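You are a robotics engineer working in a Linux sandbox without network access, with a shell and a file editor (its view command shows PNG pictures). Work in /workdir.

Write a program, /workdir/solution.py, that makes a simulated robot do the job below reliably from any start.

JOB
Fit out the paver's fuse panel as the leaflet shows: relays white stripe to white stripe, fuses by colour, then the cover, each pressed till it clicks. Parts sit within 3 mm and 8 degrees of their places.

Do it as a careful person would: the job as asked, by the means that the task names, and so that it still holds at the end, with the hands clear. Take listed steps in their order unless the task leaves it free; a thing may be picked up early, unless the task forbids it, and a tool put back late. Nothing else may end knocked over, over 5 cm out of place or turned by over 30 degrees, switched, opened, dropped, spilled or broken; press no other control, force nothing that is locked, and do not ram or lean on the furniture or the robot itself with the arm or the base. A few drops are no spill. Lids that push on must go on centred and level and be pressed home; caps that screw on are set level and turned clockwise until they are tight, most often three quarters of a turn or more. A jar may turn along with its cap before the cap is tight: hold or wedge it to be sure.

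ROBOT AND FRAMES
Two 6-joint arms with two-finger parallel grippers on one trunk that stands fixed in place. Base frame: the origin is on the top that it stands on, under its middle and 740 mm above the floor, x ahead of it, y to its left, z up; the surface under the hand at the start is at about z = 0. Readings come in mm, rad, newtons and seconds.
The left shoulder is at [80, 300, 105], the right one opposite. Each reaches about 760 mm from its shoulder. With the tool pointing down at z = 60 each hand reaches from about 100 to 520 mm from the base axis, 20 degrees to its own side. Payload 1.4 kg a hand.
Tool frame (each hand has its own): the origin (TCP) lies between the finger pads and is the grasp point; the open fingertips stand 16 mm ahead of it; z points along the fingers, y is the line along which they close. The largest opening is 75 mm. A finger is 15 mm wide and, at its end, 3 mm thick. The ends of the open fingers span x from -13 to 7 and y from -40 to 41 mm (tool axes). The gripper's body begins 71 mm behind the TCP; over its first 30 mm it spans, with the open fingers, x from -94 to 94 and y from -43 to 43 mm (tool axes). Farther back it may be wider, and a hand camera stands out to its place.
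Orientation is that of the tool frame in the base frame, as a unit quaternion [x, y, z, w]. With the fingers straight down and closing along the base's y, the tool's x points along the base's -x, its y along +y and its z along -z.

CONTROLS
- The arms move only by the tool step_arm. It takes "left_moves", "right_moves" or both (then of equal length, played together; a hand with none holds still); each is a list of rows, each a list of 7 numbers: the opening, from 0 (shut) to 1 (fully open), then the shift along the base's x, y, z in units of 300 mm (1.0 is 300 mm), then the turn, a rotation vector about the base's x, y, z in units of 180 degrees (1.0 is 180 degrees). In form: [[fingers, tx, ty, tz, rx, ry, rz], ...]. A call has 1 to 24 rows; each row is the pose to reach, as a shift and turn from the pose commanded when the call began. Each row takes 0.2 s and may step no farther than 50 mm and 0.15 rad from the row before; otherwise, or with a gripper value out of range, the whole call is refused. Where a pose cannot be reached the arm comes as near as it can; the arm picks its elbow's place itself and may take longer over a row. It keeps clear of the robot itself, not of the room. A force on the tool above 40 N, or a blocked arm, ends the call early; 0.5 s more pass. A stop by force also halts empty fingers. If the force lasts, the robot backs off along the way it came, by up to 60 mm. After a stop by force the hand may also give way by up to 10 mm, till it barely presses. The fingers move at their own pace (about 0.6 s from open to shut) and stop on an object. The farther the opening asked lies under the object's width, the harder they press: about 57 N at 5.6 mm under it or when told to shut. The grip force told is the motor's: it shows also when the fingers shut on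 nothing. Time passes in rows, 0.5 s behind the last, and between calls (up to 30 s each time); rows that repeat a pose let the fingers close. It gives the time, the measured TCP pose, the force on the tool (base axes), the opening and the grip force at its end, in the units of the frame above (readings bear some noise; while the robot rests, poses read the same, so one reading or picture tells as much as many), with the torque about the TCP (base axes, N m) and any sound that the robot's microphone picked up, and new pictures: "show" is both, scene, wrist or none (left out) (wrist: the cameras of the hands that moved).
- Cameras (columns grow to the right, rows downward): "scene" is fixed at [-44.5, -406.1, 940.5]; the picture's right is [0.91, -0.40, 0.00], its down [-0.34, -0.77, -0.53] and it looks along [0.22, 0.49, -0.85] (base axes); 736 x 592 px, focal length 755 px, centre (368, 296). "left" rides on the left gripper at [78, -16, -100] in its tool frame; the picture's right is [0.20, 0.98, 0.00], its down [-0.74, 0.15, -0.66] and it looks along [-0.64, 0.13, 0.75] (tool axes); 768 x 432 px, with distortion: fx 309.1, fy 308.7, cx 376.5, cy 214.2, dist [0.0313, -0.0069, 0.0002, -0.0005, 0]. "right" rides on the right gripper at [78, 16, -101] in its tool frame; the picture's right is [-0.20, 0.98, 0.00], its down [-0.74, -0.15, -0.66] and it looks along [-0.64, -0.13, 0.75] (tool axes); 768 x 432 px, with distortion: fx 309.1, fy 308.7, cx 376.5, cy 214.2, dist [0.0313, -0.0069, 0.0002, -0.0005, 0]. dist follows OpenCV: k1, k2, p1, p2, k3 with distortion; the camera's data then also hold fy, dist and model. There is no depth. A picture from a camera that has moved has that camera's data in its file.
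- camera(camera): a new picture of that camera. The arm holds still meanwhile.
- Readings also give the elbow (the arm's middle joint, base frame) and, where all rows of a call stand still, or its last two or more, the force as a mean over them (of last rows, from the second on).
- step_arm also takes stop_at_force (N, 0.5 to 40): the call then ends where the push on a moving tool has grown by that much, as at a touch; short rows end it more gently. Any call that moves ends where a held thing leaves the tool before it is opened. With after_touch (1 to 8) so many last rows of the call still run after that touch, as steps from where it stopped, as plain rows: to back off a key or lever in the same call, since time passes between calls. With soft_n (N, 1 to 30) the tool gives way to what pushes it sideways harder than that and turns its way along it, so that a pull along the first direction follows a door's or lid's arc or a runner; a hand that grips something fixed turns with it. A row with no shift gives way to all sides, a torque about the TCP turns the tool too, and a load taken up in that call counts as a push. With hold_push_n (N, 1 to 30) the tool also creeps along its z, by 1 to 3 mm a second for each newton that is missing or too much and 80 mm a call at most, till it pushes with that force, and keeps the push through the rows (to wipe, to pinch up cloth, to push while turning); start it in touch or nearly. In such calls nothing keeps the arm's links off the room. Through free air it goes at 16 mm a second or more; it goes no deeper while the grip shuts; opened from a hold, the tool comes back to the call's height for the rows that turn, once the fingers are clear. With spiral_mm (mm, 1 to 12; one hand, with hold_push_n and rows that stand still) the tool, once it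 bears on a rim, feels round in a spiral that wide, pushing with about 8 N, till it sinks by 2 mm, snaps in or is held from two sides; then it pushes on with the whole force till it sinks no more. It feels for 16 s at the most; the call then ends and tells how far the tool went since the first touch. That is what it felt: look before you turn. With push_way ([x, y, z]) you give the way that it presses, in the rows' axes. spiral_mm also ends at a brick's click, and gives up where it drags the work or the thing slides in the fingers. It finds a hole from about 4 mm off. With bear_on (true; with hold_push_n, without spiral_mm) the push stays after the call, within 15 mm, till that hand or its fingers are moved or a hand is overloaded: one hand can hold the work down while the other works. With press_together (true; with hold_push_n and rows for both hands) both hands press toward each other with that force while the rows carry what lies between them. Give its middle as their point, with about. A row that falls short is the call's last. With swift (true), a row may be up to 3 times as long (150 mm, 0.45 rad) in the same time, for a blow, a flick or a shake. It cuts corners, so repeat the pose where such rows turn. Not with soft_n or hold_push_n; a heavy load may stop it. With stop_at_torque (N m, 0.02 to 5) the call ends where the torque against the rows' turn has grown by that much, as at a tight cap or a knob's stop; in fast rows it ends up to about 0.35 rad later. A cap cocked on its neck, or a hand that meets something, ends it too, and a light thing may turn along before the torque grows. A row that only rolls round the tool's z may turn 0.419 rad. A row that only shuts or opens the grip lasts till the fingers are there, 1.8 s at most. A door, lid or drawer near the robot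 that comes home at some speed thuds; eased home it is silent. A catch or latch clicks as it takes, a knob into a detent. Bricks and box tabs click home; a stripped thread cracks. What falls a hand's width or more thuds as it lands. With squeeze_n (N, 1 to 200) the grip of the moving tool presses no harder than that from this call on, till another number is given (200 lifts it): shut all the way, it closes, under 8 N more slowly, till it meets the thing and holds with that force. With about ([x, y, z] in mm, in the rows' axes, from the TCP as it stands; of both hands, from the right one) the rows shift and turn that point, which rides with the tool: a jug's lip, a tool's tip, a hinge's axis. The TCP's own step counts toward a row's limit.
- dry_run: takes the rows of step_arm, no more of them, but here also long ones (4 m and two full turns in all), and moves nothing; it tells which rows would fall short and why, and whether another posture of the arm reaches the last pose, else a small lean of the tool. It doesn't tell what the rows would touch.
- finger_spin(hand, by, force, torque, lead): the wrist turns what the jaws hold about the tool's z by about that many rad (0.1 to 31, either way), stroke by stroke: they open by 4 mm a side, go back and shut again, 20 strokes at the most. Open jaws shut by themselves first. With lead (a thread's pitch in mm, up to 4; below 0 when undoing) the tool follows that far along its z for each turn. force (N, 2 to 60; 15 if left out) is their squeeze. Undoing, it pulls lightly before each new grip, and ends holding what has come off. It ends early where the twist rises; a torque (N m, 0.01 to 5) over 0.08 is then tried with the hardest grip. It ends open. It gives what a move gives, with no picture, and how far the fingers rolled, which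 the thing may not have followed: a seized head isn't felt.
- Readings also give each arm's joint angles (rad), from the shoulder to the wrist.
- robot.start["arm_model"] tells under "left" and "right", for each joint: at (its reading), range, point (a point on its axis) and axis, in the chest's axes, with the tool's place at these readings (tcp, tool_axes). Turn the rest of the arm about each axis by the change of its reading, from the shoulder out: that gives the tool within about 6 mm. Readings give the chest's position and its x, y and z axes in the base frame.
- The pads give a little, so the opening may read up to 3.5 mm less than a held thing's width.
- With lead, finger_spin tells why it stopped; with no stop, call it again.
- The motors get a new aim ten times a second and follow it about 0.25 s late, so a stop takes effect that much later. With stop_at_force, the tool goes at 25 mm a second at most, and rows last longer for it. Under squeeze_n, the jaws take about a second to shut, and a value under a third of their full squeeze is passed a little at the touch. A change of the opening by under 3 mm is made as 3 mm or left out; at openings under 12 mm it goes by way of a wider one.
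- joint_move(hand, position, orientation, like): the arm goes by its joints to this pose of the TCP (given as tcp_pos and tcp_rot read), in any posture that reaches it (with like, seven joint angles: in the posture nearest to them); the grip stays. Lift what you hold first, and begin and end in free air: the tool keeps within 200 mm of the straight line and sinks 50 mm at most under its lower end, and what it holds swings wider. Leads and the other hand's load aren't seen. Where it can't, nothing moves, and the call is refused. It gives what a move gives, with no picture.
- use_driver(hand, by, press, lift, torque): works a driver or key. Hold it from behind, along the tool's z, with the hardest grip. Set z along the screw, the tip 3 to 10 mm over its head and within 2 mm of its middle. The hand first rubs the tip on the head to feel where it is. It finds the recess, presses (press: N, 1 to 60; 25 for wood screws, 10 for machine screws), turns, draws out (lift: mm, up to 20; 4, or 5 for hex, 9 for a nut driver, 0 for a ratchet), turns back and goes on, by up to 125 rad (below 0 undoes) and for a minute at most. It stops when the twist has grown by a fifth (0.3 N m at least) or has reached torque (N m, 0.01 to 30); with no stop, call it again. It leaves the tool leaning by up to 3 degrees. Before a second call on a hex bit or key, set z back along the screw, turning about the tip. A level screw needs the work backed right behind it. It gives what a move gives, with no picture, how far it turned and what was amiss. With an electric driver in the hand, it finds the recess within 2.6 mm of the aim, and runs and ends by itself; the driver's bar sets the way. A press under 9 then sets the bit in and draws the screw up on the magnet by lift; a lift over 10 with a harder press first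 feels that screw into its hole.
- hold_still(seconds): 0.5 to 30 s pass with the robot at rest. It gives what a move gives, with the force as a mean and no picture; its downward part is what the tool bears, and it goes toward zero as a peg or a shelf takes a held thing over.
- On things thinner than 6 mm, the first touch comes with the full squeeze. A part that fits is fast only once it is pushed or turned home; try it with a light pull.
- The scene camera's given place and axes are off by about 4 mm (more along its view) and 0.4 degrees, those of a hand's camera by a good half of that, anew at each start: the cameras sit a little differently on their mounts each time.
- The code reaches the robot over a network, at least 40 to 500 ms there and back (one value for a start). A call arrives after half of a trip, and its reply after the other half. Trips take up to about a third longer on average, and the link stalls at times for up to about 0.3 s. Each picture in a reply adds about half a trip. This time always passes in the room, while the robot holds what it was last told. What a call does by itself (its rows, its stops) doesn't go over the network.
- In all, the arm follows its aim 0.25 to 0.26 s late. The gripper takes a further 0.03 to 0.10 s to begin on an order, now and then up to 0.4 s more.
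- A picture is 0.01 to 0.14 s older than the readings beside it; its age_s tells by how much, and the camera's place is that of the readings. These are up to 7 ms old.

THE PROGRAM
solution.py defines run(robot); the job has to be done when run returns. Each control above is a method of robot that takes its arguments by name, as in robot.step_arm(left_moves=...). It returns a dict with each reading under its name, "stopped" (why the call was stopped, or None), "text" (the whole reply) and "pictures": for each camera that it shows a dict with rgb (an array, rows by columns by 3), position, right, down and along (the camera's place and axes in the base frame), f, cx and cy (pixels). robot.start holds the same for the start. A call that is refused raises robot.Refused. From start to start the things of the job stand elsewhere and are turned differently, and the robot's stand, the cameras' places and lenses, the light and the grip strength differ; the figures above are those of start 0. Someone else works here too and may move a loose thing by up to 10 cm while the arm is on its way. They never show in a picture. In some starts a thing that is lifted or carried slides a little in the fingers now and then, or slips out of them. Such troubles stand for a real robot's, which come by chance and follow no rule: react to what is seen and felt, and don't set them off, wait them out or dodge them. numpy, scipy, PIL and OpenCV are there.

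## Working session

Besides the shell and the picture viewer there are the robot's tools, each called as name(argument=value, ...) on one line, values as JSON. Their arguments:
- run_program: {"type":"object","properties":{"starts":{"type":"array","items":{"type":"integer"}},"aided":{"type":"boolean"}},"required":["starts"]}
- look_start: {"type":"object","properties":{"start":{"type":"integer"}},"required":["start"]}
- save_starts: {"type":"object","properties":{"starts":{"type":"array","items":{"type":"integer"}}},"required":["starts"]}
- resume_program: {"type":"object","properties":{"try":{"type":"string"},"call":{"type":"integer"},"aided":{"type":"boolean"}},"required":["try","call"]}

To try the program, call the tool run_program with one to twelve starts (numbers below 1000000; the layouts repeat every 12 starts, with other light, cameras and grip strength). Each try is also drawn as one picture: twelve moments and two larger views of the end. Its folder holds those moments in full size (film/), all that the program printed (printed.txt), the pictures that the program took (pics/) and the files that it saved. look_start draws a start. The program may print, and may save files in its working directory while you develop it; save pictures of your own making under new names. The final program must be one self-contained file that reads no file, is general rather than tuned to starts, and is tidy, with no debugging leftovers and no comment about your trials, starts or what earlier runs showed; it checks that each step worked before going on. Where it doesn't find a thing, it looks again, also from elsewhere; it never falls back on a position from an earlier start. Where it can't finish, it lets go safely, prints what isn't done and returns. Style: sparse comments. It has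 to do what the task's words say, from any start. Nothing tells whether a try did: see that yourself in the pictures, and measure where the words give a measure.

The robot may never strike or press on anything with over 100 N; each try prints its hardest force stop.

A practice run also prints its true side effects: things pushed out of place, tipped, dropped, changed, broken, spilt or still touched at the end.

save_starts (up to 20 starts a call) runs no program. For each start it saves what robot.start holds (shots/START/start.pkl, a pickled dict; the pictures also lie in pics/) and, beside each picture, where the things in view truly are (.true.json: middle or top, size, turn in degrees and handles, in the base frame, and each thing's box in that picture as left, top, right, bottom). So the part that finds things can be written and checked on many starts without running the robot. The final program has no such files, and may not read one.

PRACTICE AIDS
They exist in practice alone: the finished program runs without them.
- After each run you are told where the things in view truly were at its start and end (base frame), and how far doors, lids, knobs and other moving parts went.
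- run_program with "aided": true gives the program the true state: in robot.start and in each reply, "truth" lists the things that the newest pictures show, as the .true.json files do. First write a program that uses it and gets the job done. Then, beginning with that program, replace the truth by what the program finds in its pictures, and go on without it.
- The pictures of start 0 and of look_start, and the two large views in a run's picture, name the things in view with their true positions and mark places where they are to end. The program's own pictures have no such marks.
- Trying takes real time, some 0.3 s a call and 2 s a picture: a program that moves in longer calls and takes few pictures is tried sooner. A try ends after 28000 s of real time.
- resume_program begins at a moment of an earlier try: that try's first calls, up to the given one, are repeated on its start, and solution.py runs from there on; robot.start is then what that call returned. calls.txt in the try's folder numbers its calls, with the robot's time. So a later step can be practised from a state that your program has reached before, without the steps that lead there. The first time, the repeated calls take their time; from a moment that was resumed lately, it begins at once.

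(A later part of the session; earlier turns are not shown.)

```bash
cd /workdir; cat src/a_geom.py src/b_panel.py src/c_arm.py
```

```text
"""Fit out the paver's fuse panel: relays, fuses, cover."""
import collections
import contextlib
import copy
import functools
import itertools
import math

import cv2
import numpy as np
from scipy.spatial.transform import Rotation

norm = np.linalg.norm
UP = np.array([0., 0., 1.])


class Trouble(Exception):
    """A step did not work out; it may be tried again."""


class Barred(Trouble):
    """A move was not begun, for want of room."""


# ---------------------------------------------------------------- geometry

def rotation(vector):
    return cv2.Rodrigues(np.array(vector, float))[0]


def rotvec(R):
    return Rotation.from_matrix(R).as_rotvec()


def cos_sin(deg):
    return math.cos(math.radians(deg)), math.sin(math.radians(deg))


def rx(deg):
    c, s = cos_sin(deg)
    return np.array([[1, 0, 0], [0, c, -s], [0, s, c]])


def ry(deg):
    c, s = cos_sin(deg)
    return np.array([[c, 0, s], [0, 1, 0], [-s, 0, c]])


def rz(deg):
    c, s = cos_sin(deg)
    return np.array([[c, -s, 0], [s, c, 0], [0, 0, 1]])


def wrap(deg):
    return (deg + 180) % 360 - 180


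def frame(R=None, p=(0, 0, 0)):
    T = np.eye(4)
    if R is not None:
        T[:3, :3] = R
    T[:3, 3] = p
    return T


def shift(x=0., y=0., z=0.):
    return frame(None, (x, y, z))


def raised(T, height):
    return shift(0, 0, height) @ T


def inv(T):
    return frame(T[:3, :3].T, -T[:3, :3].T @ T[:3, 3])


def apply(T, points):
    return np.asarray(points, float) @ T[:3, :3].T + T[:3, 3]


def nudged(T, step):
    """T moved by step[:3] and turned about its own origin by step[3:], in base axes."""
    return frame(rotation(step[3:]) @ T[:3, :3], T[:3, 3] + step[:3])


def gap(A, B):
    """The step that takes B to A."""
    return np.r_[A[:3, 3] - B[:3, 3], rotvec(A[:3, :3] @ B[:3, :3].T)]


def unit(v):
    return v / np.maximum(norm(v, axis=-1, keepdims=True), 1e-9)


def heading(v):
    return math.degrees(math.atan2(v[1], v[0]))


def angle(a, b):
    return float(np.degrees(np.arccos(np.clip(unit(a) @ unit(b), -1, 1))))


def tool(p, yaw=0., pitch=0., roll=0.):
    """Fingers down, camera looking along yaw; pitch swings the fingers that way."""
    return frame(rz(yaw) @ ry(-pitch) @ rx(roll) @ np.diag([-1., 1., -1.]), p)


def spaced(reach, step):
    return step * np.arange(-(reach // step), reach // step + 1)


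def corners(lo, hi):
    return np.array(list(itertools.product(*zip(lo, hi))), float)


# ---------------------------------------------------------------- pictures

class View:
    """A picture with its lens and the best estimate of its camera's pose."""

    def __init__(self, picture):
        self.rgb = np.ascontiguousarray(picture['rgb'], np.uint8)
        self.size = np.array(self.rgb.shape[1::-1])
        self.f = np.array([picture['f'], picture.get('fy', picture['f'])], float)
        self.c = np.array([picture['cx'], picture['cy']], float)
        self.dist = np.array(picture.get('dist', np.zeros(5)), float)
        axes = np.array([picture['right'], picture['down'], picture['along']], float).T
        self.read = frame(Rotation.from_matrix(axes).as_matrix(), picture['position'])
        self.pose = self.read
        self.blind = np.zeros(self.rgb.shape[:2], np.uint8)

    def project(self, points, pose=None):
        X = apply(inv(self.pose if pose is None else pose), points)
        z = np.maximum(X[..., 2], 5.)
        x, y = X[..., 0] / z, X[..., 1] / z
        k1, k2, p1, p2, k3 = self.dist
        r = np.minimum(x * x + y * y, 3.)
        g = 1 + r * (k1 + r * (k2 + r * k3))
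        u = x * g + 2 * p1 * x * y + p2 * (r + 2 * x * x)
        v = y * g + 2 * p2 * x * y + p1 * (r + 2 * y * y)
        return np.stack([u, v], -1) * self.f + self.c

    def rays(self, pixels):
        K = np.array([[self.f[0], 0, self.c[0]], [0, self.f[1], self.c[1]], [0, 0, 1]])
        xy = cv2.undistortPoints(np.array(pixels, float).reshape(-1, 1, 2), K, self.dist)[:, 0]
        return unit(np.c_[xy, np.ones(len(xy))] @ self.pose[:3, :3].T)

    def on_level(self, pixels, z):
        rays, eye = self.rays(pixels), self.pose[:3, 3]
        return eye + rays * ((z - eye[2]) / np.minimum(rays[:, 2], -1e-3))[:, None]

    def sample(self, pixels, image=None, border=0):
        image, shape = self.rgb if image is None else image, np.shape(pixels)[:-1]
        count = math.prod(shape)
        rows = np.zeros((count // 256 + 1, 256, 2), np.float32)
        rows.reshape(-1, 2)[:count] = np.reshape(pixels, (-1, 2))
        out = cv2.remap(image, rows, None, cv2.INTER_LINEAR, borderValue=(border,) * 4)
        return out.reshape(-1, *image.shape[2:])[:count].reshape(shape + image.shape[2:]).astype(np.float32)

    def sees(self, pixels):
        return self.sample(pixels, self.blind, 255) == 0

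    def hide(self, points, grow):
        """Marks the outline of a convex body as blind."""
        hull = cv2.convexHull(self.project(points).round().astype(np.int32))
        cv2.fillConvexPoly(self.blind, hull, 255)
        cv2.polylines(self.blind, [hull], True, 255, 2 * grow)


def grid(xs, ys, z):
    X, Y = np.meshgrid(xs, ys, indexing='ij')
    return np.stack([X, Y, np.full(X.shape, float(z))], -1)


# ---------------------------------------------------------------- the panel
# Panel frame: on the table under the block's middle, x towards the colour tags, y towards the relays.

BLOCK_TOP = 36.
SLOT_Y = -15. - 19. * np.arange(6)
SOCKET_Y = 99. - 40. * np.arange(3)
SLOT_COLOURS = ('orange', 'yellow', 'green', 'blue', 'green', 'red')
SOCKET_COLOURS = ('grey', 'brown', 'grey')
HUES = dict(red=357., orange=22., yellow=51., green=135., blue=222.)

# Printed marks: middle, half sizes and inked area. Tags, numbers, stripes, names, plate lettering.
MARKS = np.array(
    [(20.5, y, BLOCK_TOP, 3., 5., 51.) for y in SLOT_Y]
    + [(-20.5, y + d, BLOCK_TOP, 3.5, 5.5, a)
       for y, d, a in zip(SLOT_Y, (-.2, -.1, -.15, .1, -.15, 0.), (49, 50, 53, 55, 55, 56))]
    + [(-20.3, y, BLOCK_TOP, 2., 10.5, 80.) for y in SOCKET_Y]
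    + [(21.15, 98.85, BLOCK_TOP, 3.2, 9., 80.), (21.1, 58.95, BLOCK_TOP, 2.6, 12., 94.),
       (21.1, 18.7, BLOCK_TOP, 3.2, 12., 108.)]
    + [(-41.75, 17.95, BLOCK_TOP - 26., 4.5, 21., 255.), (-41.95, -25.3, BLOCK_TOP - 26., 4.5, 13., 131.)])


def hue_sat(rgb):
    hsv = cv2.cvtColor(np.asarray(rgb, np.float32).reshape(-1, 1, 3) / 255, cv2.COLOR_RGB2HSV)
    hsv = hsv.reshape(np.shape(rgb))
    return hsv[..., 0], hsv[..., 1]


def hue_gap(a, b):
    return np.abs(wrap(a - b))


def bright_spots(view, where, xs, ys):
    """Small bright patches at the block's height: places in the frame `where`, and colours."""
    pixels = view.project(apply(where, grid(xs, ys, BLOCK_TOP)))
    image = view.sample(pixels)
    value = cv2.GaussianBlur(image.max(2), (0, 0), 1.)
    value[~view.sees(pixels)] = 255
    ground = cv2.morphologyEx(value, cv2.MORPH_OPEN, np.ones((13, 13)))
    peak = cv2.dilate(value, np.ones((7, 7)))
    mask = (value - ground > np.maximum(.22 * ground, 16)) & (value > (ground + peak) / 2 - 6)
    count, labels, stats, middles = cv2.connectedComponentsWithStats(
        cv2.morphologyEx(mask.astype(np.uint8), cv2.MORPH_CLOSE, np.ones((3, 3))))
    places, colours = [], []
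    for k in range(1, count):
        x, y, w, h, area = stats[k]
        if 20 < area < 260 and max(w, h) < 34:
            places.append((xs[0] + middles[k, 1], ys[0] + middles[k, 0]))
            colours.append(image[y:y + h, x:x + w][labels[y:y + h, x:x + w] == k].mean(0))
    return np.array(places).reshape(-1, 2), np.array(colours).reshape(-1, 3)


def match_marks(places, colours, guess, gate):
    """Pairs of mark and spot under a map of the marks onto the spots."""
    hue, sat = hue_sat(colours)
    far = norm(guess[:, None] - places[None], axis=2)
    for k, name in enumerate(SLOT_COLOURS):
        far[k, (hue_gap(hue, HUES[name]) > 24) | (sat < .3)] = 1e3
    far[6:, sat > .45] = 1e3
    return [(k, j) for k, j in enumerate(far.argmin(1)) if far[k, j] < gate]


def grow_match(places, colours, pairs):
    model = np.c_[MARKS[:18, :2], np.ones(18)]
    for gate in (5., 4.5, 4.):
        k, j = np.array(pairs).T
        a, b = model[k, 0] + 1j * model[k, 1], places[j] @ [1, 1j]
        scale = np.vdot(a - a.mean(), b - b.mean()) / max(np.vdot(a - a.mean(), a - a.mean()).real, 1e-9)
        z = (model[:, 0] + 1j * model[:, 1] - a.mean()) * (scale if len(k) > 1 else 1) + b.mean()
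        guess = np.c_[z.real, z.imag]
        if len(k) > 5 and np.ptp(model[k, 0]) > 30 and np.ptp(model[k, 1]) > 50:
            guess = model @ np.linalg.lstsq(model[k], places[j], rcond=None)[0]
        pairs = match_marks(places, colours, guess, gate)
        if len(pairs) < 2:
            break
    return pairs


def solve_camera(view, points, pixels, noise, prior, spread):
    """The camera's pose that best explains known points, and what they tell of it."""
    pose = view.pose
    hold = np.diag(1 / np.square(spread))
    for _ in range(8):
        now = view.project(points, pose)
        J = np.stack([(view.project(points, nudged(pose, 1e-4 * e)) - now) / 1e-4 for e in np.eye(6)], -1)
        miss = norm(pixels - now, axis=1)
        scale = np.maximum(2 * noise, 2 * np.median(miss))
        weight = 1 / noise ** 2 / (1 + (miss / scale) ** 2) ** 2
        info = np.einsum('n,nai,naj->ij', weight, J, J)
        pull = np.einsum('n,nai,na->i', weight, J, pixels - now)
        pose = nudged(pose, np.linalg.solve(info + hold, pull + hold @ gap(prior, pose)))
    return pose, info, norm(pixels - view.project(points, pose), axis=1)


def find_panel(view, stand):
    """Searches a whole picture for the panel; its pose as this picture has it, or None."""
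    places, colours = bright_spots(view, stand, np.arange(130., 680.), np.arange(-480., 480.))
    if len(places) < 8:
        return None
    hue, sat = hue_sat(colours)
    tags = [np.flatnonzero((hue_gap(hue, HUES[c]) < 24) & (sat > .3)) for c in SLOT_COLOURS]
    best = []
    for a, b in itertools.combinations(range(6), 2):
        for i, j in itertools.product(tags[a], tags[b]):
            if .8 < norm(places[i] - places[j]) / (19. * (b - a)) < 1.25:
                best = max(best, grow_match(places, colours, [(a, i), (b, j)]), key=len)
    if len(best) < 9 or sum(k < 6 for k, _ in best) < 3:
        return None
    k, j = np.array(best).T
    a, b = MARKS[k, :2] @ [1, 1j], places[j] @ [1, 1j]
    turn = np.exp(1j * np.angle(np.vdot(a - a.mean(), b - b.mean())))
    origin = b.mean() - turn * a.mean()
    return stand @ frame(rz(np.angle(turn, deg=True)), (origin.real, origin.imag, 0))


def measure_mark(view, k, margin):
    x, y, z, hx, hy, inked = MARKS[k]
    step = .33
    xs, ys = np.arange(-hx - margin, hx + margin + .01, step), np.arange(-hy - margin, hy + margin + .01, step)
    for _ in range(4):
        patch = grid(x + xs - xs.mean(), y + ys - ys.mean(), z)
        pixels = view.project(patch)
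        image = view.sample(pixels)
        if k < 6:
            value = image @ np.float32([.2, .5, .3]) + .5 * np.ptp(image, axis=2)
        else:
            value = image.mean(2) if k < 18 else image[..., 0]
        rim = np.r_[value[0], value[-1], value[:, 0], value[:, -1]]
        ground, top = np.median(rim), np.percentile(value, 92)
        if top - ground < 16 or not view.sees(pixels[::3, ::3]).all():
            return None
        weight = np.clip((value - ground) / (top - ground) - .3, 0, .5)
        x, y = np.tensordot(weight, patch[..., :2], 2) / weight.sum()
    area = (weight > .2).sum() * step ** 2
    if np.percentile(np.abs(rim - ground), 97) > .42 * (top - ground) or not .72 < area / inked < 1.4:
        return None
    return view.project((x, y, z))


def match_panel(view, reach):
    """Marks and their pixels, for a view that may be off by up to `reach`."""
    places, colours = bright_spots(view, np.eye(4), np.arange(-35. - reach, 35. + reach),
                                   np.arange(-130. - reach, 125. + reach))
    best, score = [], 0.
    for k, j in itertools.product(range(18), range(len(places))):
        off = places[j] - MARKS[k, :2]
        if norm(off) < reach:
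            pairs = match_marks(places, colours, MARKS[:18, :2] + off, 3.5)
            if len(pairs) >= max(3, len(best) - 3):
                pairs = grow_match(places, colours, pairs)
                if len(pairs) - norm(off) / reach > score:
                    best, score = pairs, len(pairs) - norm(off) / reach
    k, j = np.array(best, int).reshape(-1, 2).T
    return k, view.project(np.c_[places[j], np.full(len(j), BLOCK_TOP)])


def sight_panel(view, usable, reach):
    """The camera's pose as the panel's marks give it, with its information matrix, or None."""
    prior, spread = view.pose, np.repeat([4 * reach, reach / 60], 3)
    try:
        if reach > 2.5:
            k, pixels = match_panel(view, reach + 3)
            if len(k) < 5:
                return None
            view.pose = solve_camera(view, MARKS[k, :3], pixels, np.full(len(k), .8), prior, spread)[0]
        for margin in (2.2, 1.8):
            found = {k: measure_mark(view, k, margin) for k in np.flatnonzero(usable)}
            k = np.array([k for k in found if found[k] is not None], int)
            if len(k) < 6:
                return None
            view.pose, info, miss = solve_camera(view, MARKS[k, :3], np.array([found[i] for i in k]),
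                                                 np.where(k < 18, .15, .25), prior, spread)
        return (view.pose, info) if (miss < .6).sum() >= max(6, .7 * len(k)) else None
    finally:
        view.pose = prior


# ---------------------------------------------------------------- the arms
# Joint angles are in degrees. Poses are true poses in the panel's frame unless they are called read.

JOINTS = [0, 1, 3, 4, 5, 6]
WRIST = np.array([-44., 0., -166.3])
FOREARM = np.array([-60., 0., 245.])
BACKLASH = np.array([.2, .08, .02, .06, .11, .08])
PLAY = np.array([[.55, .95, .9, 1.1, 1., .9], [.55, 1.1, 1.2, 1.25, 1.05, .9]])
STIFFNESS = np.array([80., 80., 80., 10., 10., 10.]) * np.radians(1)

# What sets the true arm apart from its readings: joint zeros, sag, base and camera mount.
ZERO, SAG, BASE, MOUNT = slice(0, 6), slice(6, 12), slice(12, 18), slice(18, 24)
FAULTS = np.r_[np.zeros(6), 0, .04, .03, .4, .65, 0, np.zeros(12)]
FAULT_SPREAD = np.r_[.5, .7, .9, 3, 2.5, 3.5, .001, .03, .06, .08, .1, .001,
                     30, 30, 8, .012, .016, .08, 2.5, 2.5, 2.5, .004, .004, .004]


def chain(q, side):
    """The tool's read pose, and the places and axes of the joints."""
    R1 = rz(-side * q[0])
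    R2, R3, R4 = R1 @ ry(q[1]), R1 @ ry(q[1] + q[2]), R1 @ ry(q[1] + q[2] + q[3])
    R6 = R4 @ rx(side * (90 - q[4])) @ rz(-side * q[5])
    foot = np.array([60., 300. * side, 105.])
    shoulder = foot + 20 * R1[:, 0]
    elbow = shoulder + 264 * R2[:, 2]
    knuckle = elbow + R3 @ FOREARM
    wrist = knuckle + 74 * R4[:, 2]
    axes = [-side * UP, R1[:, 1], R1[:, 1], R1[:, 1], -side * R4[:, 0], -side * R6[:, 2]]
    return frame(R6, wrist - R6 @ WRIST), np.array([foot, shoulder, elbow, knuckle, wrist, wrist]), np.array(axes)


def joints_for(T, side):
    """The inverse of chain, with the elbow up, or None."""
    wrist = apply(T, WRIST) - (60., 300. * side, 105.)
    swing = heading(wrist)
    R = rz(-swing) @ T[:3, :3]
    lean = heading((R[2, 2], R[0, 2]))
    roll = math.degrees(math.asin(min(1., max(-1., R[1, 2]))))
    spin = heading((rx(roll) @ ry(-lean) @ R)[:, 0])
    c, s = cos_sin(lean)
    out, up = math.hypot(wrist[0], wrist[1]) - 20 - 74 * s, wrist[2] - 74 * c
    length = math.hypot(FOREARM[0], FOREARM[2])
    bend = (out ** 2 + up ** 2 - 264 ** 2 - length ** 2) / (2 * 264 * length)
    if abs(bend) > .97:
        return None
    q1 = heading((up, out)) - heading((264 + length * bend, length * math.sqrt(1 - bend ** 2)))
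    q2 = math.degrees(math.acos(bend)) - heading(FOREARM[[2, 0]])
    return np.array([-side * swing, q1, q2, wrap(lean - q1 - q2), 90 + side * roll, -side * spin])


def jacobian(places, axes, point):
    return np.vstack([np.cross(axes, point - places).T, axes.T])


def gravity_torque(q, side):
    T, places, axes = chain(q, side)
    links = np.array([places[1:3].mean(0), places[2:4].mean(0), places[4], apply(T, (-44, 0, -100))])
    weight = 9.81e-3 * np.array([1.47, .98, .87, .9]) * (np.arange(6)[:, None] <= [1, 2, 3, 5])
    lever = weight @ links - weight.sum(1)[:, None] * places
    return axes[:, 1] * lever[:, 0] - axes[:, 0] * lever[:, 1]


def hand_pieces(width):
    """The two fingers and their rail as convex bodies in the tool's frame."""
    outline = [(5, 0, 16), (-8, 0, 16), (5, 3, 16), (-8, 3, 16), (5, 2, -53), (-72, 2, -53), (5, 23, -53),
               (-72, 23, -53), (5, 2, -66), (-80, 2, -66), (5, 23, -66), (-80, 23, -66)]
    finger = np.array(outline, float) + (0, width / 2, 0)
    return finger, finger * (1, -1, 1), corners((-90, -62, -90), (-2, 62, -63))


class Arm:
    """One arm: its calibration, and moves that allow for the play in its soft joints."""

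    def __init__(self, robot, name):
        self.robot, self.name, self.side = robot, name, 1 if name == 'left' else -1
        self.limits = np.degrees(np.array(robot.start['arm_model'][name]['range'])[JOINTS])
        self.stand = np.eye(4)
        self.faults, self.doubt = FAULTS.copy(), np.diag(FAULT_SPREAD ** 2)
        self.sightings = []
        self.opening = 1.
        self.aim = None
        self.clicks, self.part = 0, None
        self.take(robot.start)
        self.mount = inv(self.read) @ View(robot.start['pictures'][name]).read
        self.start = self.home = self.aim = self.q
        self.play = PLAY.copy()
        self.lost = True

    def take(self, reply):
        self.reply = dict(reply, pictures=dict(reply.get('pictures') or {}))
        self.clicks += any(word in str(reply.get('heard')) for word in ('snap', 'click'))
        self.read = frame(Rotation.from_quat(reply[self.name + '_tcp_rot']).as_matrix(), reply[self.name + '_tcp_pos'])
        self.q = np.degrees(np.array(reply[self.name + '_joint angles'])[JOINTS])
        solved = joints_for(self.read, self.side)
        if solved is not None and np.abs(solved - self.q).max() < .5:
            self.q = (self.q + solved) / 2
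        if self.aim is not None:
            self.q -= BACKLASH * np.tanh((self.aim - self.q) / .23)
        self.width = reply[self.name + '_width']
        return reply

    def posture(self, swing, out, height, pitch):
        """Joint angles for a hand that is swung outward round its shoulder."""
        return joints_for(frame(rz(swing * self.side), (60, 300 * self.side, 0)) @ tool((out, 0, height), 0, pitch), self.side)

    def base(self):
        foot = self.stand @ shift(60., 300. * self.side)
        return nudged(foot, self.faults[BASE]) @ shift(-60., -300. * self.side)

    def slack(self, q):
        return self.faults[ZERO] + self.faults[SAG] * gravity_torque(q, self.side)

    def pose(self, q=None):
        q = self.q if q is None else q
        return self.base() @ chain(q + self.slack(q), self.side)[0]

    def eye(self):
        return nudged(self.mount, self.faults[MOUNT])

    def solve(self, T, margin=3.):
        """The joint readings that put the tool at T, or None."""
        true = joints_for(inv(self.base()) @ T, self.side)
        if true is None:
            return None
        q = true - self.slack(true - self.slack(true))
        return q if (q > self.limits[:, 0] + margin).all() and (q < self.limits[:, 1] - margin).all() else None

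    def predict(self, q):
        """The camera's pose, and how it changes with each fault."""
        base, (T, places, axes) = self.base(), chain(q + self.slack(q), self.side)
        camera = base @ T @ self.eye()
        J = jacobian(apply(base, places), axes @ base[:3, :3].T, camera[:3, 3]) * np.radians(1)
        whole = np.eye(6)
        whole[:3, 3:] = np.cross(np.eye(3), camera[:3, 3] - apply(base, (60., 300. * self.side, 0))).T
        mount = np.kron(np.eye(2), (base @ T)[:3, :3])
        return camera, np.hstack([J, J * gravity_torque(q, self.side), whole, mount])

    def calibrate(self):
        hold = np.diag(FAULT_SPREAD ** -2.)
        for _ in range(3):
            H, g = hold.copy(), hold @ (FAULTS - self.faults)
            for view in self.sightings:
                camera, F = self.predict(view.q)
                miss = gap(view.sighted, camera)
                weight = view.weight / (1 + miss @ view.weight @ miss / 40 * (len(self.sightings) > 4))
                H += F.T @ weight @ F
                g += F.T @ weight @ miss
            self.faults += np.linalg.solve(H, g)
        self.doubt = np.linalg.inv(H)

    def leeway(self, q):
        """How far the hand keeps from where the robot guards its own body."""
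        T, places, _ = chain(q, self.side)
        balls = hand_balls(75, self.side)
        balls = balls[balls[:, 2] < 0]
        points, upper = apply(T, balls[:, :3]), places[2] - places[1]
        share = np.clip((points - places[1]) @ upper / (upper @ upper), 0, 1)
        far = np.minimum(norm(points - places[1] - share[:, None] * upper, axis=1) - 34, BODY.distances(points).min(0))
        return (far - balls[:, 3]).min()

    def call(self, name, **arguments):
        try:
            return getattr(self.robot, name)(**arguments)
        except self.robot.Refused as refusal:
            raise Trouble(f'{name} was refused: {refusal}') from None

    def reset(self):
        """Makes the commanded pose known again; only in free air."""
        T = chain(self.q, self.side)[0]
        self.aim = self.q
        self.take(self.call(
            'joint_move', hand=self.name, position=T[:3, 3].tolist(),
            orientation=Rotation.from_matrix(T[:3, :3]).as_quat().tolist(), like=np.insert(np.radians(self.q), 2, 0.).tolist()))
        self.lost = False

    def moves(self, aims):
        start = chain(self.aim, self.side)[0]
        steps = [gap(chain(aim, self.side)[0], start) for aim in aims]
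        return [[self.opening, *map(float, step[:3] / 300), *map(float, step[3:] / np.pi)] for step in steps]

    def may_go(self, aims):
        return 'fall short' not in self.call('dry_run', **{self.name + '_moves': self.moves(aims)})['text']

    def send(self, aims, hold=1, show=None, wary=False, **options):
        """Commands a run of joint angles."""
        rows, last = [], self.aim
        for aim in aims:
            aim = np.clip(aim, self.limits[:, 0] + .3, self.limits[:, 1] - .3)
            for count in itertools.count(1):
                part = np.linspace(last, aim, count + 1)
                poses = [chain(a, self.side)[0] for a in part]
                steps = np.array([gap(b, a) for a, b in zip(poses, poses[1:])])
                if norm(steps[:, :3], axis=1).max() < 48 and norm(steps[:, 3:], axis=1).max() < .145:
                    break
            rows += list(part[1:])
            last = aim
        rows += [last] * hold
        while rows:
            moves = self.moves(rows[:24])
            count = next((k for k, move in enumerate(moves) if norm(move[4:]) > .9), len(moves))
            near = wary or len(aims) and any(a[2] > 135 or self.leeway(a) < 40 for a in rows[:count])
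            if near and not self.may_go(rows[:count]):
                raise Barred(f'the {self.name} arm would come too near the robot')
            if show and count == len(rows):
                options['show'] = show
            reply = self.call('step_arm', **{self.name + '_moves': moves[:count]}, **options)
            self.aim, rows = rows[count - 1], rows[count:]
            self.take(reply)
            if reply['stopped'] or 'out of reach' in reply['text']:
                self.aim, self.lost = self.q, True
                raise Trouble(f"the {self.name} arm stopped: {reply['stopped'] or 'out of reach'}")

    def lead(self, path, insist=False):
        """Aims that drag each joint along a path through its play; one that is to stay is eased, so as not to creep."""
        aims, last, offset = [], self.q, self.aim - self.q
        for q in path:
            moves = np.abs(q - last) > .06
            up, down = self.play[0], -self.play[1]
            if insist:
                up, down = np.maximum(up, offset), np.minimum(down, offset)
            eased = np.clip(offset, -.6 * self.play[1], .6 * self.play[0]) if insist else offset
            offset = np.where(moves, np.where(q > last, up, down), eased)
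            last = np.where(moves, q, last)
            aims.append(last + offset)
        return aims

    def jacobian(self, point):
        base, (_, places, axes) = self.base(), chain(self.q + self.slack(self.q), self.side)
        return jacobian(apply(base, places), axes @ base[:3, :3].T, point) * np.radians(1)

    def settle(self, T, tip=(0, 0, 16), within=.7, tries=6, lever=50.):
        """Works a point of the tool onto its place, mostly with the finer joints of the wrist."""
        weight = np.array([1, 1, .5, 50, 50, lever])
        for attempt in range(tries + 1):
            now = self.pose()
            miss = gap(T @ shift(*tip), now @ shift(*tip)) * weight
            if max(norm(miss[:3]) / within, norm(miss[3:]) / 1.2) < 1 + attempt / 8 or attempt == tries:
                return
            J = self.jacobian(apply(now, tip)) * weight[:, None]
            free = (np.abs(np.linalg.lstsq(J, miss, rcond=None)[0]) > .25) | (np.arange(6) > 2)
            step, before = np.zeros(6), self.q
            step[free] = np.linalg.lstsq(J[:, free], miss, rcond=None)[0]
            try:
                self.send(self.lead([self.q + step], True))
            except Barred:
                return
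            offset, moved = self.aim - self.q, np.abs(self.q - before) > .2
            for way, seen in zip(self.play, (offset, -offset)):
                way += .3 * (moved & (np.abs(seen - way) < .4 * way)) * (seen - way)

    def follow(self, poses, **options):
        path = [self.solve(T, -15.) for T in poses]
        if any(q is None for q in path):
            raise Trouble('out of reach')
        self.send(self.lead(path), **options)

    def slide(self, T, pace=15., **options):
        """Moves the tool along a straight line."""
        start = self.pose()
        step = gap(T, start)
        count = math.ceil(max(norm(step[:3]) / pace, np.degrees(norm(step[3:])) / 5, 1))
        self.follow([nudged(start, step * k / count) for k in range(1, count + 1)], **options)

    def grip(self, width, hold=4, squeeze=200, **options):
        self.opening = float(np.clip(width / 75., 0, 1))
        self.send([], hold, squeeze_n=squeeze, **options)

    def push(self, T, tip, force, **options):
        """Bears down with a point of the tool, on the vertical through its place at T."""
        T = raised(T, apply(self.pose(), tip)[2] - apply(T, tip)[2])
        give = -force * 1e-3 * self.jacobian(apply(T, tip))[2] / np.radians(1) / STIFFNESS
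        q = self.solve(T, -9.)
        aim = (self.q if q is None else q) + give + np.tanh(give / .3) * self.play.mean(0)
        self.send(np.linspace(self.aim, aim, 3)[1:], **options)

    def blinkered(self, picture, width, grow):
        view = View(picture)
        view.arm, view.q, view.pose = self, self.q, self.eye()
        for piece in hand_pieces(width):
            view.hide(piece, grow)
        view.pose = self.pose() @ self.eye()
        return view

    def view(self):
        """The picture of the last reply, or a new one."""
        picture = self.reply['pictures'].pop(self.name, None)
        return self.blinkered(picture or self.robot.camera(camera=self.name)['pictures'][self.name], self.width, 2)
```

```bash
cat /sys/fs/cgroup/memory.events 2>/dev/null; cat /sys/fs/cgroup/memory.max /sys/fs/cgroup/memory.peak 2>/dev/null; dmesg 2>/dev/null | tail; free -m; cd /workdir; for s in 48 49 51 52 53 54 55 56 57 58 59; do cat runs/020_start$s/printed.txt | tr '\n' ' '; tail -1 runs/020_start$s/calls.txt; done; df -h /workdir
```

```text
               total        used        free      shared  buff/cache   available
Mem:            3984         341        3670          13         193        3643
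Swap:              0           0           0
The panel is fitted out.  calls 900 pics 108 cpu 119 899 1315.5 s step_arm
The panel is fitted out.  calls 793 pics 122 cpu 104 792 1281.0 s step_arm
The panel is fitted out.  calls 1030 pics 143 cpu 138 1029 1739.2 s step_arm
The panel is fitted out.  calls 1276 pics 143 cpu 123 1275 1766.8 s step_arm
The panel is fitted out.  calls 794 pics 109 cpu 91 793 1446.9 s step_arm
The panel is fitted out.  calls 1047 pics 128 cpu 135 1046 1662.2 s step_arm
The panel is fitted out.  calls 846 pics 119 cpu 97 845 1400.7 s step_arm
The panel is fitted out.  calls 676 pics 109 cpu 97 675 1307.0 s step_arm
The panel is fitted out.  calls 929 pics 132 cpu 144 928 1767.5 s step_arm
The panel is fitted out.  calls 640 pics 102 cpu 72 639 1030.2 s step_arm
The panel is fitted out.  calls 820 pics 122 cpu 110 819 1498.4 s step_arm
Filesystem      Size  Used Avail Use% Mounted on
/dev/vda        252G  5.0G   77G   7% /
```

```bash
cd /workdir; cat src/d_room.py src/e_fit.py
```

```text
# ---------------------------------------------------------------- keeping clear

def box(T, lo, hi, radius=0.):
    lo, hi = np.array(lo, float), np.array(hi, float)
    return inv(T @ shift(*(lo + hi) / 2)), (hi - lo) / 2, radius


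def rod(a, b, radius):
    along = unit(b - a)
    across = unit(np.cross(along, (.6, .7, .39)))
    return box(frame(np.c_[across, np.cross(along, across), along], a), (0, 0, 0), (0, 0, norm(b - a)), radius)


def pierces(a, b, half):
    """Whether the lines from a to b pass through a box round the origin."""
    way = b - a
    way = np.where(np.abs(way) < 1e-6, 1e-6, way)
    middle, spread = -a / way, half / np.abs(way)
    return np.maximum((middle - spread).max(-1), 0) < np.minimum((middle + spread).min(-1), 1)


class Room:
    """Obstacles as boxes with rounded edges."""

    def __init__(self, boxes):
        self.boxes = list(boxes)
        self.T, self.half, self.radius = (np.array(column) for column in zip(*self.boxes))

    def local(self, points):
        return points @ self.T[:, :3, :3].transpose(0, 2, 1) + self.T[:, None, :3, 3]

    def distances(self, points):
        """From each box to each point; below zero inside."""
        out = np.abs(self.local(points)) - self.half[:, None]
        x, y, z = out[..., 0], out[..., 1], out[..., 2]
        outside = np.sqrt(np.maximum(x, 0) ** 2 + np.maximum(y, 0) ** 2 + np.maximum(z, 0) ** 2)
        return outside + np.minimum(np.maximum(np.maximum(x, y), z), 0) - self.radius[:, None]

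    def gaps(self, arm, q, width, load=np.zeros((0, 3))):
        """How near the arm and its load come to each box, and last to the robot's own body."""
        T, places, axes = chain(q + arm.slack(q), arm.side)
        balls = hand_balls(round(width), arm.side)
        motor = places[4] + 62 * arm.side * axes[4]
        links = np.vstack([np.linspace(places[2], places[3], 6), (places[3] + places[4]) / 2, motor])
        points = apply(arm.base(), np.vstack([apply(T, balls[:, :3]), links, apply(T, load)]))
        radii = np.r_[balls[:, 3], np.full(len(links), 48.), np.zeros(len(load))]
        return np.r_[(self.distances(points) - radii).min(1), arm.leeway(q)]

    def hides(self, eye, points):
        half = (self.half + self.radius[:, None])[:, None]
        return pierces(self.local(eye[None]), self.local(points), half).any(0)


@functools.lru_cache(None)
def hand_balls(width, side):
    """Balls that outline a hand in its tool's frame: middles and radii."""
    balls = []
    for z in (16, 10, 3, -6, -18, -32, -46, -62):
        back, thick = -9 - .92 * (16 - z), min(3 + .28 * (16 - z), 23)
        balls += [(x, s * (width / 2 + y), z, 0) for x in np.linspace(back, 6, 3 + (16 - z) // 14)
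                  for y in (0, thick) for s in (1, -1)]
    balls += [(x, y, -84, 18) for x in (-78, -44, -11) for y in (-46, -15, 15, 46)]
    balls += [(x, -16 * side * x / 78, -100, r) for x, r in ((25, 14), (50, 14), (78, 22))]
    balls += [(-44, 0, z, 38) for z in (-125, -150, -175)]
    return np.array(balls)


def arm_boxes(arm, q=None, radius=45.):
    q = arm.q if q is None else q
    T, places, _ = chain(q, arm.side)
    joints = apply(arm.base(), np.vstack([places[1:5], apply(T, (-44, 0, -80))]))
    return [rod(a, b, radius) for a, b in zip(joints, joints[1:])] + [box(arm.pose(q), (-94, -62, -120), (98, 62, 16))]


def robot_boxes(stand):
    boxes = [box(stand, (0, 0, -50), (0, 0, 40), 52.), box(stand, (-150, -8, 0), (0, 8, 900), 18.)]
    boxes += [box(stand, (60, y, 0), (60, y, 100), 46.) for y in (300, -300)]
    return boxes + [box(stand, (20, y - 102, -5), (100, y + 102, 4)) for y in (300, -300)]


BODY = Room(robot_boxes(np.eye(4))[:2] + [box(np.eye(4), (60, y, 0), (60, y, 100), 68.) for y in (300, -300)])


def route(arm, goal, room, margin):
    """Joint angles that lead to the goal clear of the room, or None."""
    lever = np.array([8., 8., 6., 5., 5., 3.])
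    width = max(arm.width, 75 * arm.opening)
    load = apply(arm.part.held, arm.part.shape.hull) if arm.part else np.zeros((0, 3))
    ends = [room.gaps(arm, q, width, load) for q in (arm.q, goal)]
    margin = np.minimum(margin, np.minimum(*ends) - 1.5)

    def leg(a, b):
        path = np.linspace(a, b, math.ceil(norm((b - a) * lever) / 30) + 2)[1:]
        order = np.argsort((np.arange(len(path)) * .618 + .5) % 1)
        return list(path) if all((room.gaps(arm, path[k], width, load) > margin).all() for k in order) else None

    lifts = sorted(itertools.product((0, 6, 14, 28, 45), (0, 8, 18, 35)), key=sum)
    detours = [np.array([0, -a, -b, (a + b) / 2, 0, 0]) for a, b in lifts]
    for detour in detours + list(np.random.default_rng(0).normal(0, 22, (80, 6))):
        for shares in ((.5,), (.05, .95)):
            stops = [np.clip(arm.q + share * (goal - arm.q) + detour, arm.limits[:, 0] + 3, arm.limits[:, 1] - 3)
                     for share in shares]
            path = []
            for a, b in zip([arm.q] + stops, stops + [goal]):
                part = leg(a, b)
                if part is None:
                    break
                path += part
            else:
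                return path
    return None


# ---------------------------------------------------------------- shapes in pictures

def ramp(value, none, full):
    return np.clip((value - none) / (full - none), 0, 1)


def paint_masks(view, window=np.s_[:, :]):
    """For each paint, a function that tells how much each pixel looks like it."""
    def tints(rgb):
        r, g, b = np.moveaxis(np.log(rgb.astype(np.float32) + 4), -1, 0)
        return r - g, b - g, g, .55 * r + .28 * g - .83 * b, .83 * r - 1.38 * g + .55 * b

    _, _, light, warm, off = tints(view.rgb[::6, ::6])
    wood = (warm > .12) & (warm < .6) & (np.abs(off + .03) < .1) & (light > 3.9)
    usual = [np.median(v[wood]) if wood.sum() > 200 else d for v, d in ((light, 4.75), (warm, .27), (off, -.03))]
    red, blue, light, warm, off = tints(cv2.GaussianBlur(view.rgb[window], (0, 0), .8))
    light, warm, off = light - usual[0], warm - usual[1], off - usual[2]
    neutral = ramp(warm, -.08, -.18) * ramp(np.abs(off), .16, .1) * ramp(blue, .36, .26)
    return dict(
        red=lambda: ramp(red, .5, .7) * ramp(blue, -.55, -.38),
        orange=lambda: ramp(red, .36, .48) * ramp(blue, -.45, -.62),
        yellow=lambda: ramp(blue, -.52, -.72) * ramp(np.abs(red - .14), .26, .16),
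        green=lambda: ramp(red, -.18, -.38) * ramp(blue, 0, -.16),
        blue=lambda: ramp(blue, .34, .5),
        brown=lambda: ramp(off, .045, .1) * ramp(off, .42, .3) * ramp(warm, .7, .45),
        grey=lambda: neutral * ramp(light, -.95, -.65),
        brass=lambda: ramp(warm + .3 * np.maximum(light, 0), .13, .27) * ramp(np.abs(off + .12), .22, .15),
        steel=lambda: ramp(warm, -.02, -.14) * ramp(np.abs(off), .2, .12) * ramp(blue, .36, .26),
        pale=lambda: ramp(warm, -.02, -.12) * ramp(np.abs(off), .16, .1) * ramp(light, -.05, .2),
        dark=lambda: ramp(warm, -.05, -.15) * ramp(np.abs(off), .2, .12) * ramp(light, .35, 0),
        ink=lambda: light,
        slit=lambda: -light)


def outline(points, front, back, pace):
    """The edges round a face as (from, to, its normal, the next face's normal), cut into short runs."""
    points = np.array(points, float)
    if np.cross(points[1] - points[0], points[2] - points[1]) @ front < 0:
        points = points[::-1]
    edges = []
    for a, b in zip(points, np.roll(points, -1, 0)):
        stops = np.linspace(a, b, math.ceil(norm(b - a) / pace) + 1)
        beyond = unit(np.cross(b - a, front)) if back is None else back
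        edges += [(c, d, front, beyond) for c, d in zip(stops, stops[1:])]
    return edges


def face(lo, hi, axis, level):
    points = corners(np.delete(lo, axis), np.delete(hi, axis))[[0, 1, 3, 2]]
    return np.insert(points, axis, level, axis=1)


def solid(lo, hi, pace):
    faces = [(face(lo, hi, k, end[k]), way * np.eye(3)[k]) for k in range(3) for way, end in ((-1, lo), (1, hi))]
    return [e for points, normal in faces for e in outline(points, normal, None, pace) if tuple(e[2]) > tuple(e[3])]


def plate(lo, hi, pace, sides=2):
    """A rectangle that shows from both sides, or is printed on a top face."""
    axis = int(np.argmin(np.subtract(hi, lo)))
    return outline(face(lo, hi, axis, lo[axis]), np.eye(3)[axis], np.eye(3)[axis] * (1 - sides), pace)


class Shape:
    """A box-like body with its edges by paint; the body's own paint is None."""

    def __init__(self, lo, hi, pace, extras=(), bottom=None):
        pieces = [(None, 1., solid(lo, hi, pace)), *extras]
        self.lo, self.hi = np.array(lo, float), np.array(hi, float)
        self.middle, self.half = (self.lo + self.hi) / 2, (self.hi - self.lo) / 2
        self.bottom = lo[2] if bottom is None else bottom
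        self.paints = [paint for paint, _, _ in pieces]
        self.ends = np.cumsum([0] + [len(edges) for _, _, edges in pieces])
        self.weight = np.concatenate([np.full(len(edges), weight) for _, weight, edges in pieces])
        self.a, self.b, self.front, self.back = map(np.array, zip(*[e for _, _, edges in pieces for e in edges]))
        self.inside = self.middle + self.half * np.vstack([corners((-.7,) * 3, (.7,) * 3), .6 * np.eye(3), -.6 * np.eye(3)])
        self.radius = norm(self.a - self.middle, axis=1).max()
        self.foot = np.array([lo[0], lo[1], self.bottom])
        self.hull = np.unique([edge[0] for edge in solid(self.foot, hi, 3 * pace)] + list(corners(self.foot, hi)), axis=0)


class Evidence:
    """What one view shows round a point, made ready to rate poses of a shape."""

    def __init__(self, view, shape, colour, point, slack=15., floor=-50.):
        self.view, self.shape, self.colour, self.floor = view, shape, colour, floor
        self.scale = view.f[0] / max(norm(point - view.pose[:3, 3]), 60.)
        reach = shape.radius + slack
        pixels = view.project(point + corners((-reach, -reach, -min(reach, 45)), (reach, reach, min(reach, 45))))
        self.corner = np.clip(pixels.min(0), 0, view.size - 16).astype(int)
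        far = np.clip(pixels.max(0), self.corner + 16, view.size).astype(int)
        window = np.s_[self.corner[1]:far[1], self.corner[0]:far[0]]
        self.clear = (view.blind[window] == 0).astype(np.float32)
        masks = paint_masks(view, window)
        self.masks = [masks[paint or colour]().astype(np.float32) for paint in shape.paints]
        image = cv2.GaussianBlur(view.rgb[window].astype(np.float32), (0, 0), .8)
        gx, gy = (cv2.Sobel(image, -1, 1 - k, k) / 8 for k in (0, 1))
        doubled = np.dstack([(gx * gx - gy * gy).sum(2), 2 * (gx * gy).sum(2)])
        peak = cv2.dilate(norm(doubled, axis=2), np.ones((5, 5))) + (2 + .025 * image.mean(2)) ** 2
        self.edges = doubled * (self.clear / peak)[..., None]
        self.fields = {}

    def field(self, blur):
        """Per paint: edge directions and the slope of its mask, softened to reach about `blur` mm."""
        if blur not in self.fields:
            sigma = max(blur * self.scale, .5)
            gain = math.hypot(sigma, 1.) * self.clear[..., None]
            edges = cv2.GaussianBlur(self.edges, (0, 0), sigma)
            soft = [cv2.GaussianBlur(mask, (0, 0), sigma) for mask in self.masks]
            self.fields[blur] = [np.dstack([edges, cv2.Sobel(m, -1, 1, 0) * .3, cv2.Sobel(m, -1, 0, 1) * .3]) * gain
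                                 for m in soft], np.dstack([(soft[0] - .5) * self.clear, self.clear])
        return self.fields[blur]

    def rate(self, poses, blur):
        """For each pose: outline matched and outline in view (mm), and how the body's inside agrees."""
        shape, view, (fields, body) = self.shape, self.view, self.field(blur)
        R, p = poses[:, :3, :3], poses[:, None, :3, 3]
        eye = (view.pose[:3, 3] - p) @ R
        middles = (shape.a + shape.b) / 2
        sight = unit(eye - middles)
        facing = np.array([(sight * normal).sum(-1) for normal in (shape.front, shape.back)])
        front, back = facing > 0
        distinct = np.where(front & back, ramp(facing.min(0) * shape.half.min(), .3, 1.2), 1)
        a, b, inside = (points @ R.transpose(0, 2, 1) + p for points in (shape.a, shape.b, shape.inside))
        shown = (front | back) & (a[..., 2] + b[..., 2] > 2 * self.floor)
        extra = np.s_[:, shape.ends[1]:]
        shown[extra] &= ~pierces(eye - shape.middle, middles[None][extra] - shape.middle, shape.half - .3)
        a, b = view.project(a), view.project(b)
        at, way = (a + b) / 2 - self.corner, unit(b - a)
        seen = np.hstack([view.sample(at[:, i:j], field) for field, i, j in zip(fields, shape.ends, shape.ends[1:])])
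        x, y = way[..., 0], way[..., 1]
        match = (seen[..., 0] * (y * y - x * x) - seen[..., 1] * 2 * x * y
                 + .6 * (seen[..., 2] * y - seen[..., 3] * x) * (1. * front - back))
        length = norm(np.cross(shape.b - shape.a, sight), axis=-1) * shown * distinct * shape.weight
        filled = view.sample(view.project(inside) - self.corner, body)
        return (length * match).sum(1), (length * view.sample(at, self.clear)).sum(1), filled.mean(1)


def rating(evidence, poses, blur):
    total = np.zeros(len(poses))
    for part in np.array_split(np.arange(len(poses)), len(poses) // 400 + 1):
        for one in evidence:
            matched, _, filled = one.rate(poses[part], blur)
            total[part] += min(one.scale, 1.6) * (matched + (2 + min(blur, 2.)) * min(one.shape.radius, 40.) * filled[:, 0])
    return total


def quality(evidence, pose):
    """The share of the outline that is found, of the body that has its paint, and that is in view."""
    matched, length, filled = (sum(np.array(v) * min(one.scale, 1.6) for v, one in zip(column, evidence))[0]
                               for column in zip(*[one.rate(pose[None], .6) for one in evidence]))
    weight = sum(min(one.scale, 1.6) for one in evidence)
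    return matched / max(length, 1.), filled[0] / max(filled[1], 1e-3) + .5, filled[1] / weight


def varied(pose, pivot, axes, steps):
    """The pose shifted (mm) and turned (degrees) about one of its points by each step."""
    turns = Rotation.from_rotvec(np.radians(steps[:, 3:]) @ axes.T).as_matrix()
    out = np.tile(np.eye(4), (len(steps), 1, 1))
    out[:, :3, :3] = turns @ pose[:3, :3]
    out[:, :3, 3] = apply(pose, pivot) + steps[:, :3] @ axes.T - out[:, :3, :3] @ pivot
    return out


def refine(evidence, pose, spread, blurs=(2., 1., .4), axes=np.eye(3), hold=.3):
    """The best pose near a given one, and its rating; `spread` tells how free it is each way."""
    rng, pivot, spread = np.random.default_rng(0), evidence[0].shape.middle, np.array(spread, float)
    count = 14 * np.count_nonzero(spread)
    weights = np.log(count // 4 + .5) - np.log(np.arange(count // 4) + 1)
    weights /= weights.sum()
    mean, cover = np.zeros(6), np.eye(6)
    for blur in blurs:
        for _ in range(5):
            draws = rng.normal(size=(count // 2, 6)) @ np.linalg.cholesky(cover).T
            draws = np.vstack([draws, -draws])
            tried = (mean + draws) * (spread > 0)
            rates = rating(evidence, varied(pose, pivot, axes, tried * spread), blur) - hold * (tried ** 2).sum(1)
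            best = draws[np.argsort(-rates)[:len(weights)]] * (spread > 0)
            mean, cover = mean + weights @ best, .25 * cover + .8 * best.T * weights @ best + 1e-6 * np.eye(6)
    pose = varied(pose, pivot, axes, mean[None] * spread)
    return pose[0], rating(evidence, pose, blurs[-1])[0]


def best_seeds(evidence, seeds, count, blur):
    """The likeliest poses among the seeds, no two of them alike."""
    shape, chosen = evidence[0].shape, []
    seeds = seeds[np.argsort(-rating(evidence, seeds, blur))]
    while len(seeds) and len(chosen) < count:
        chosen.append(seeds[0])
        apart = (seeds - seeds[0])[:, :3] @ np.c_[corners(shape.lo, shape.hi), np.ones(8)].T
        seeds = seeds[norm(apart, axis=1).max(1) > 12]
    return chosen
```

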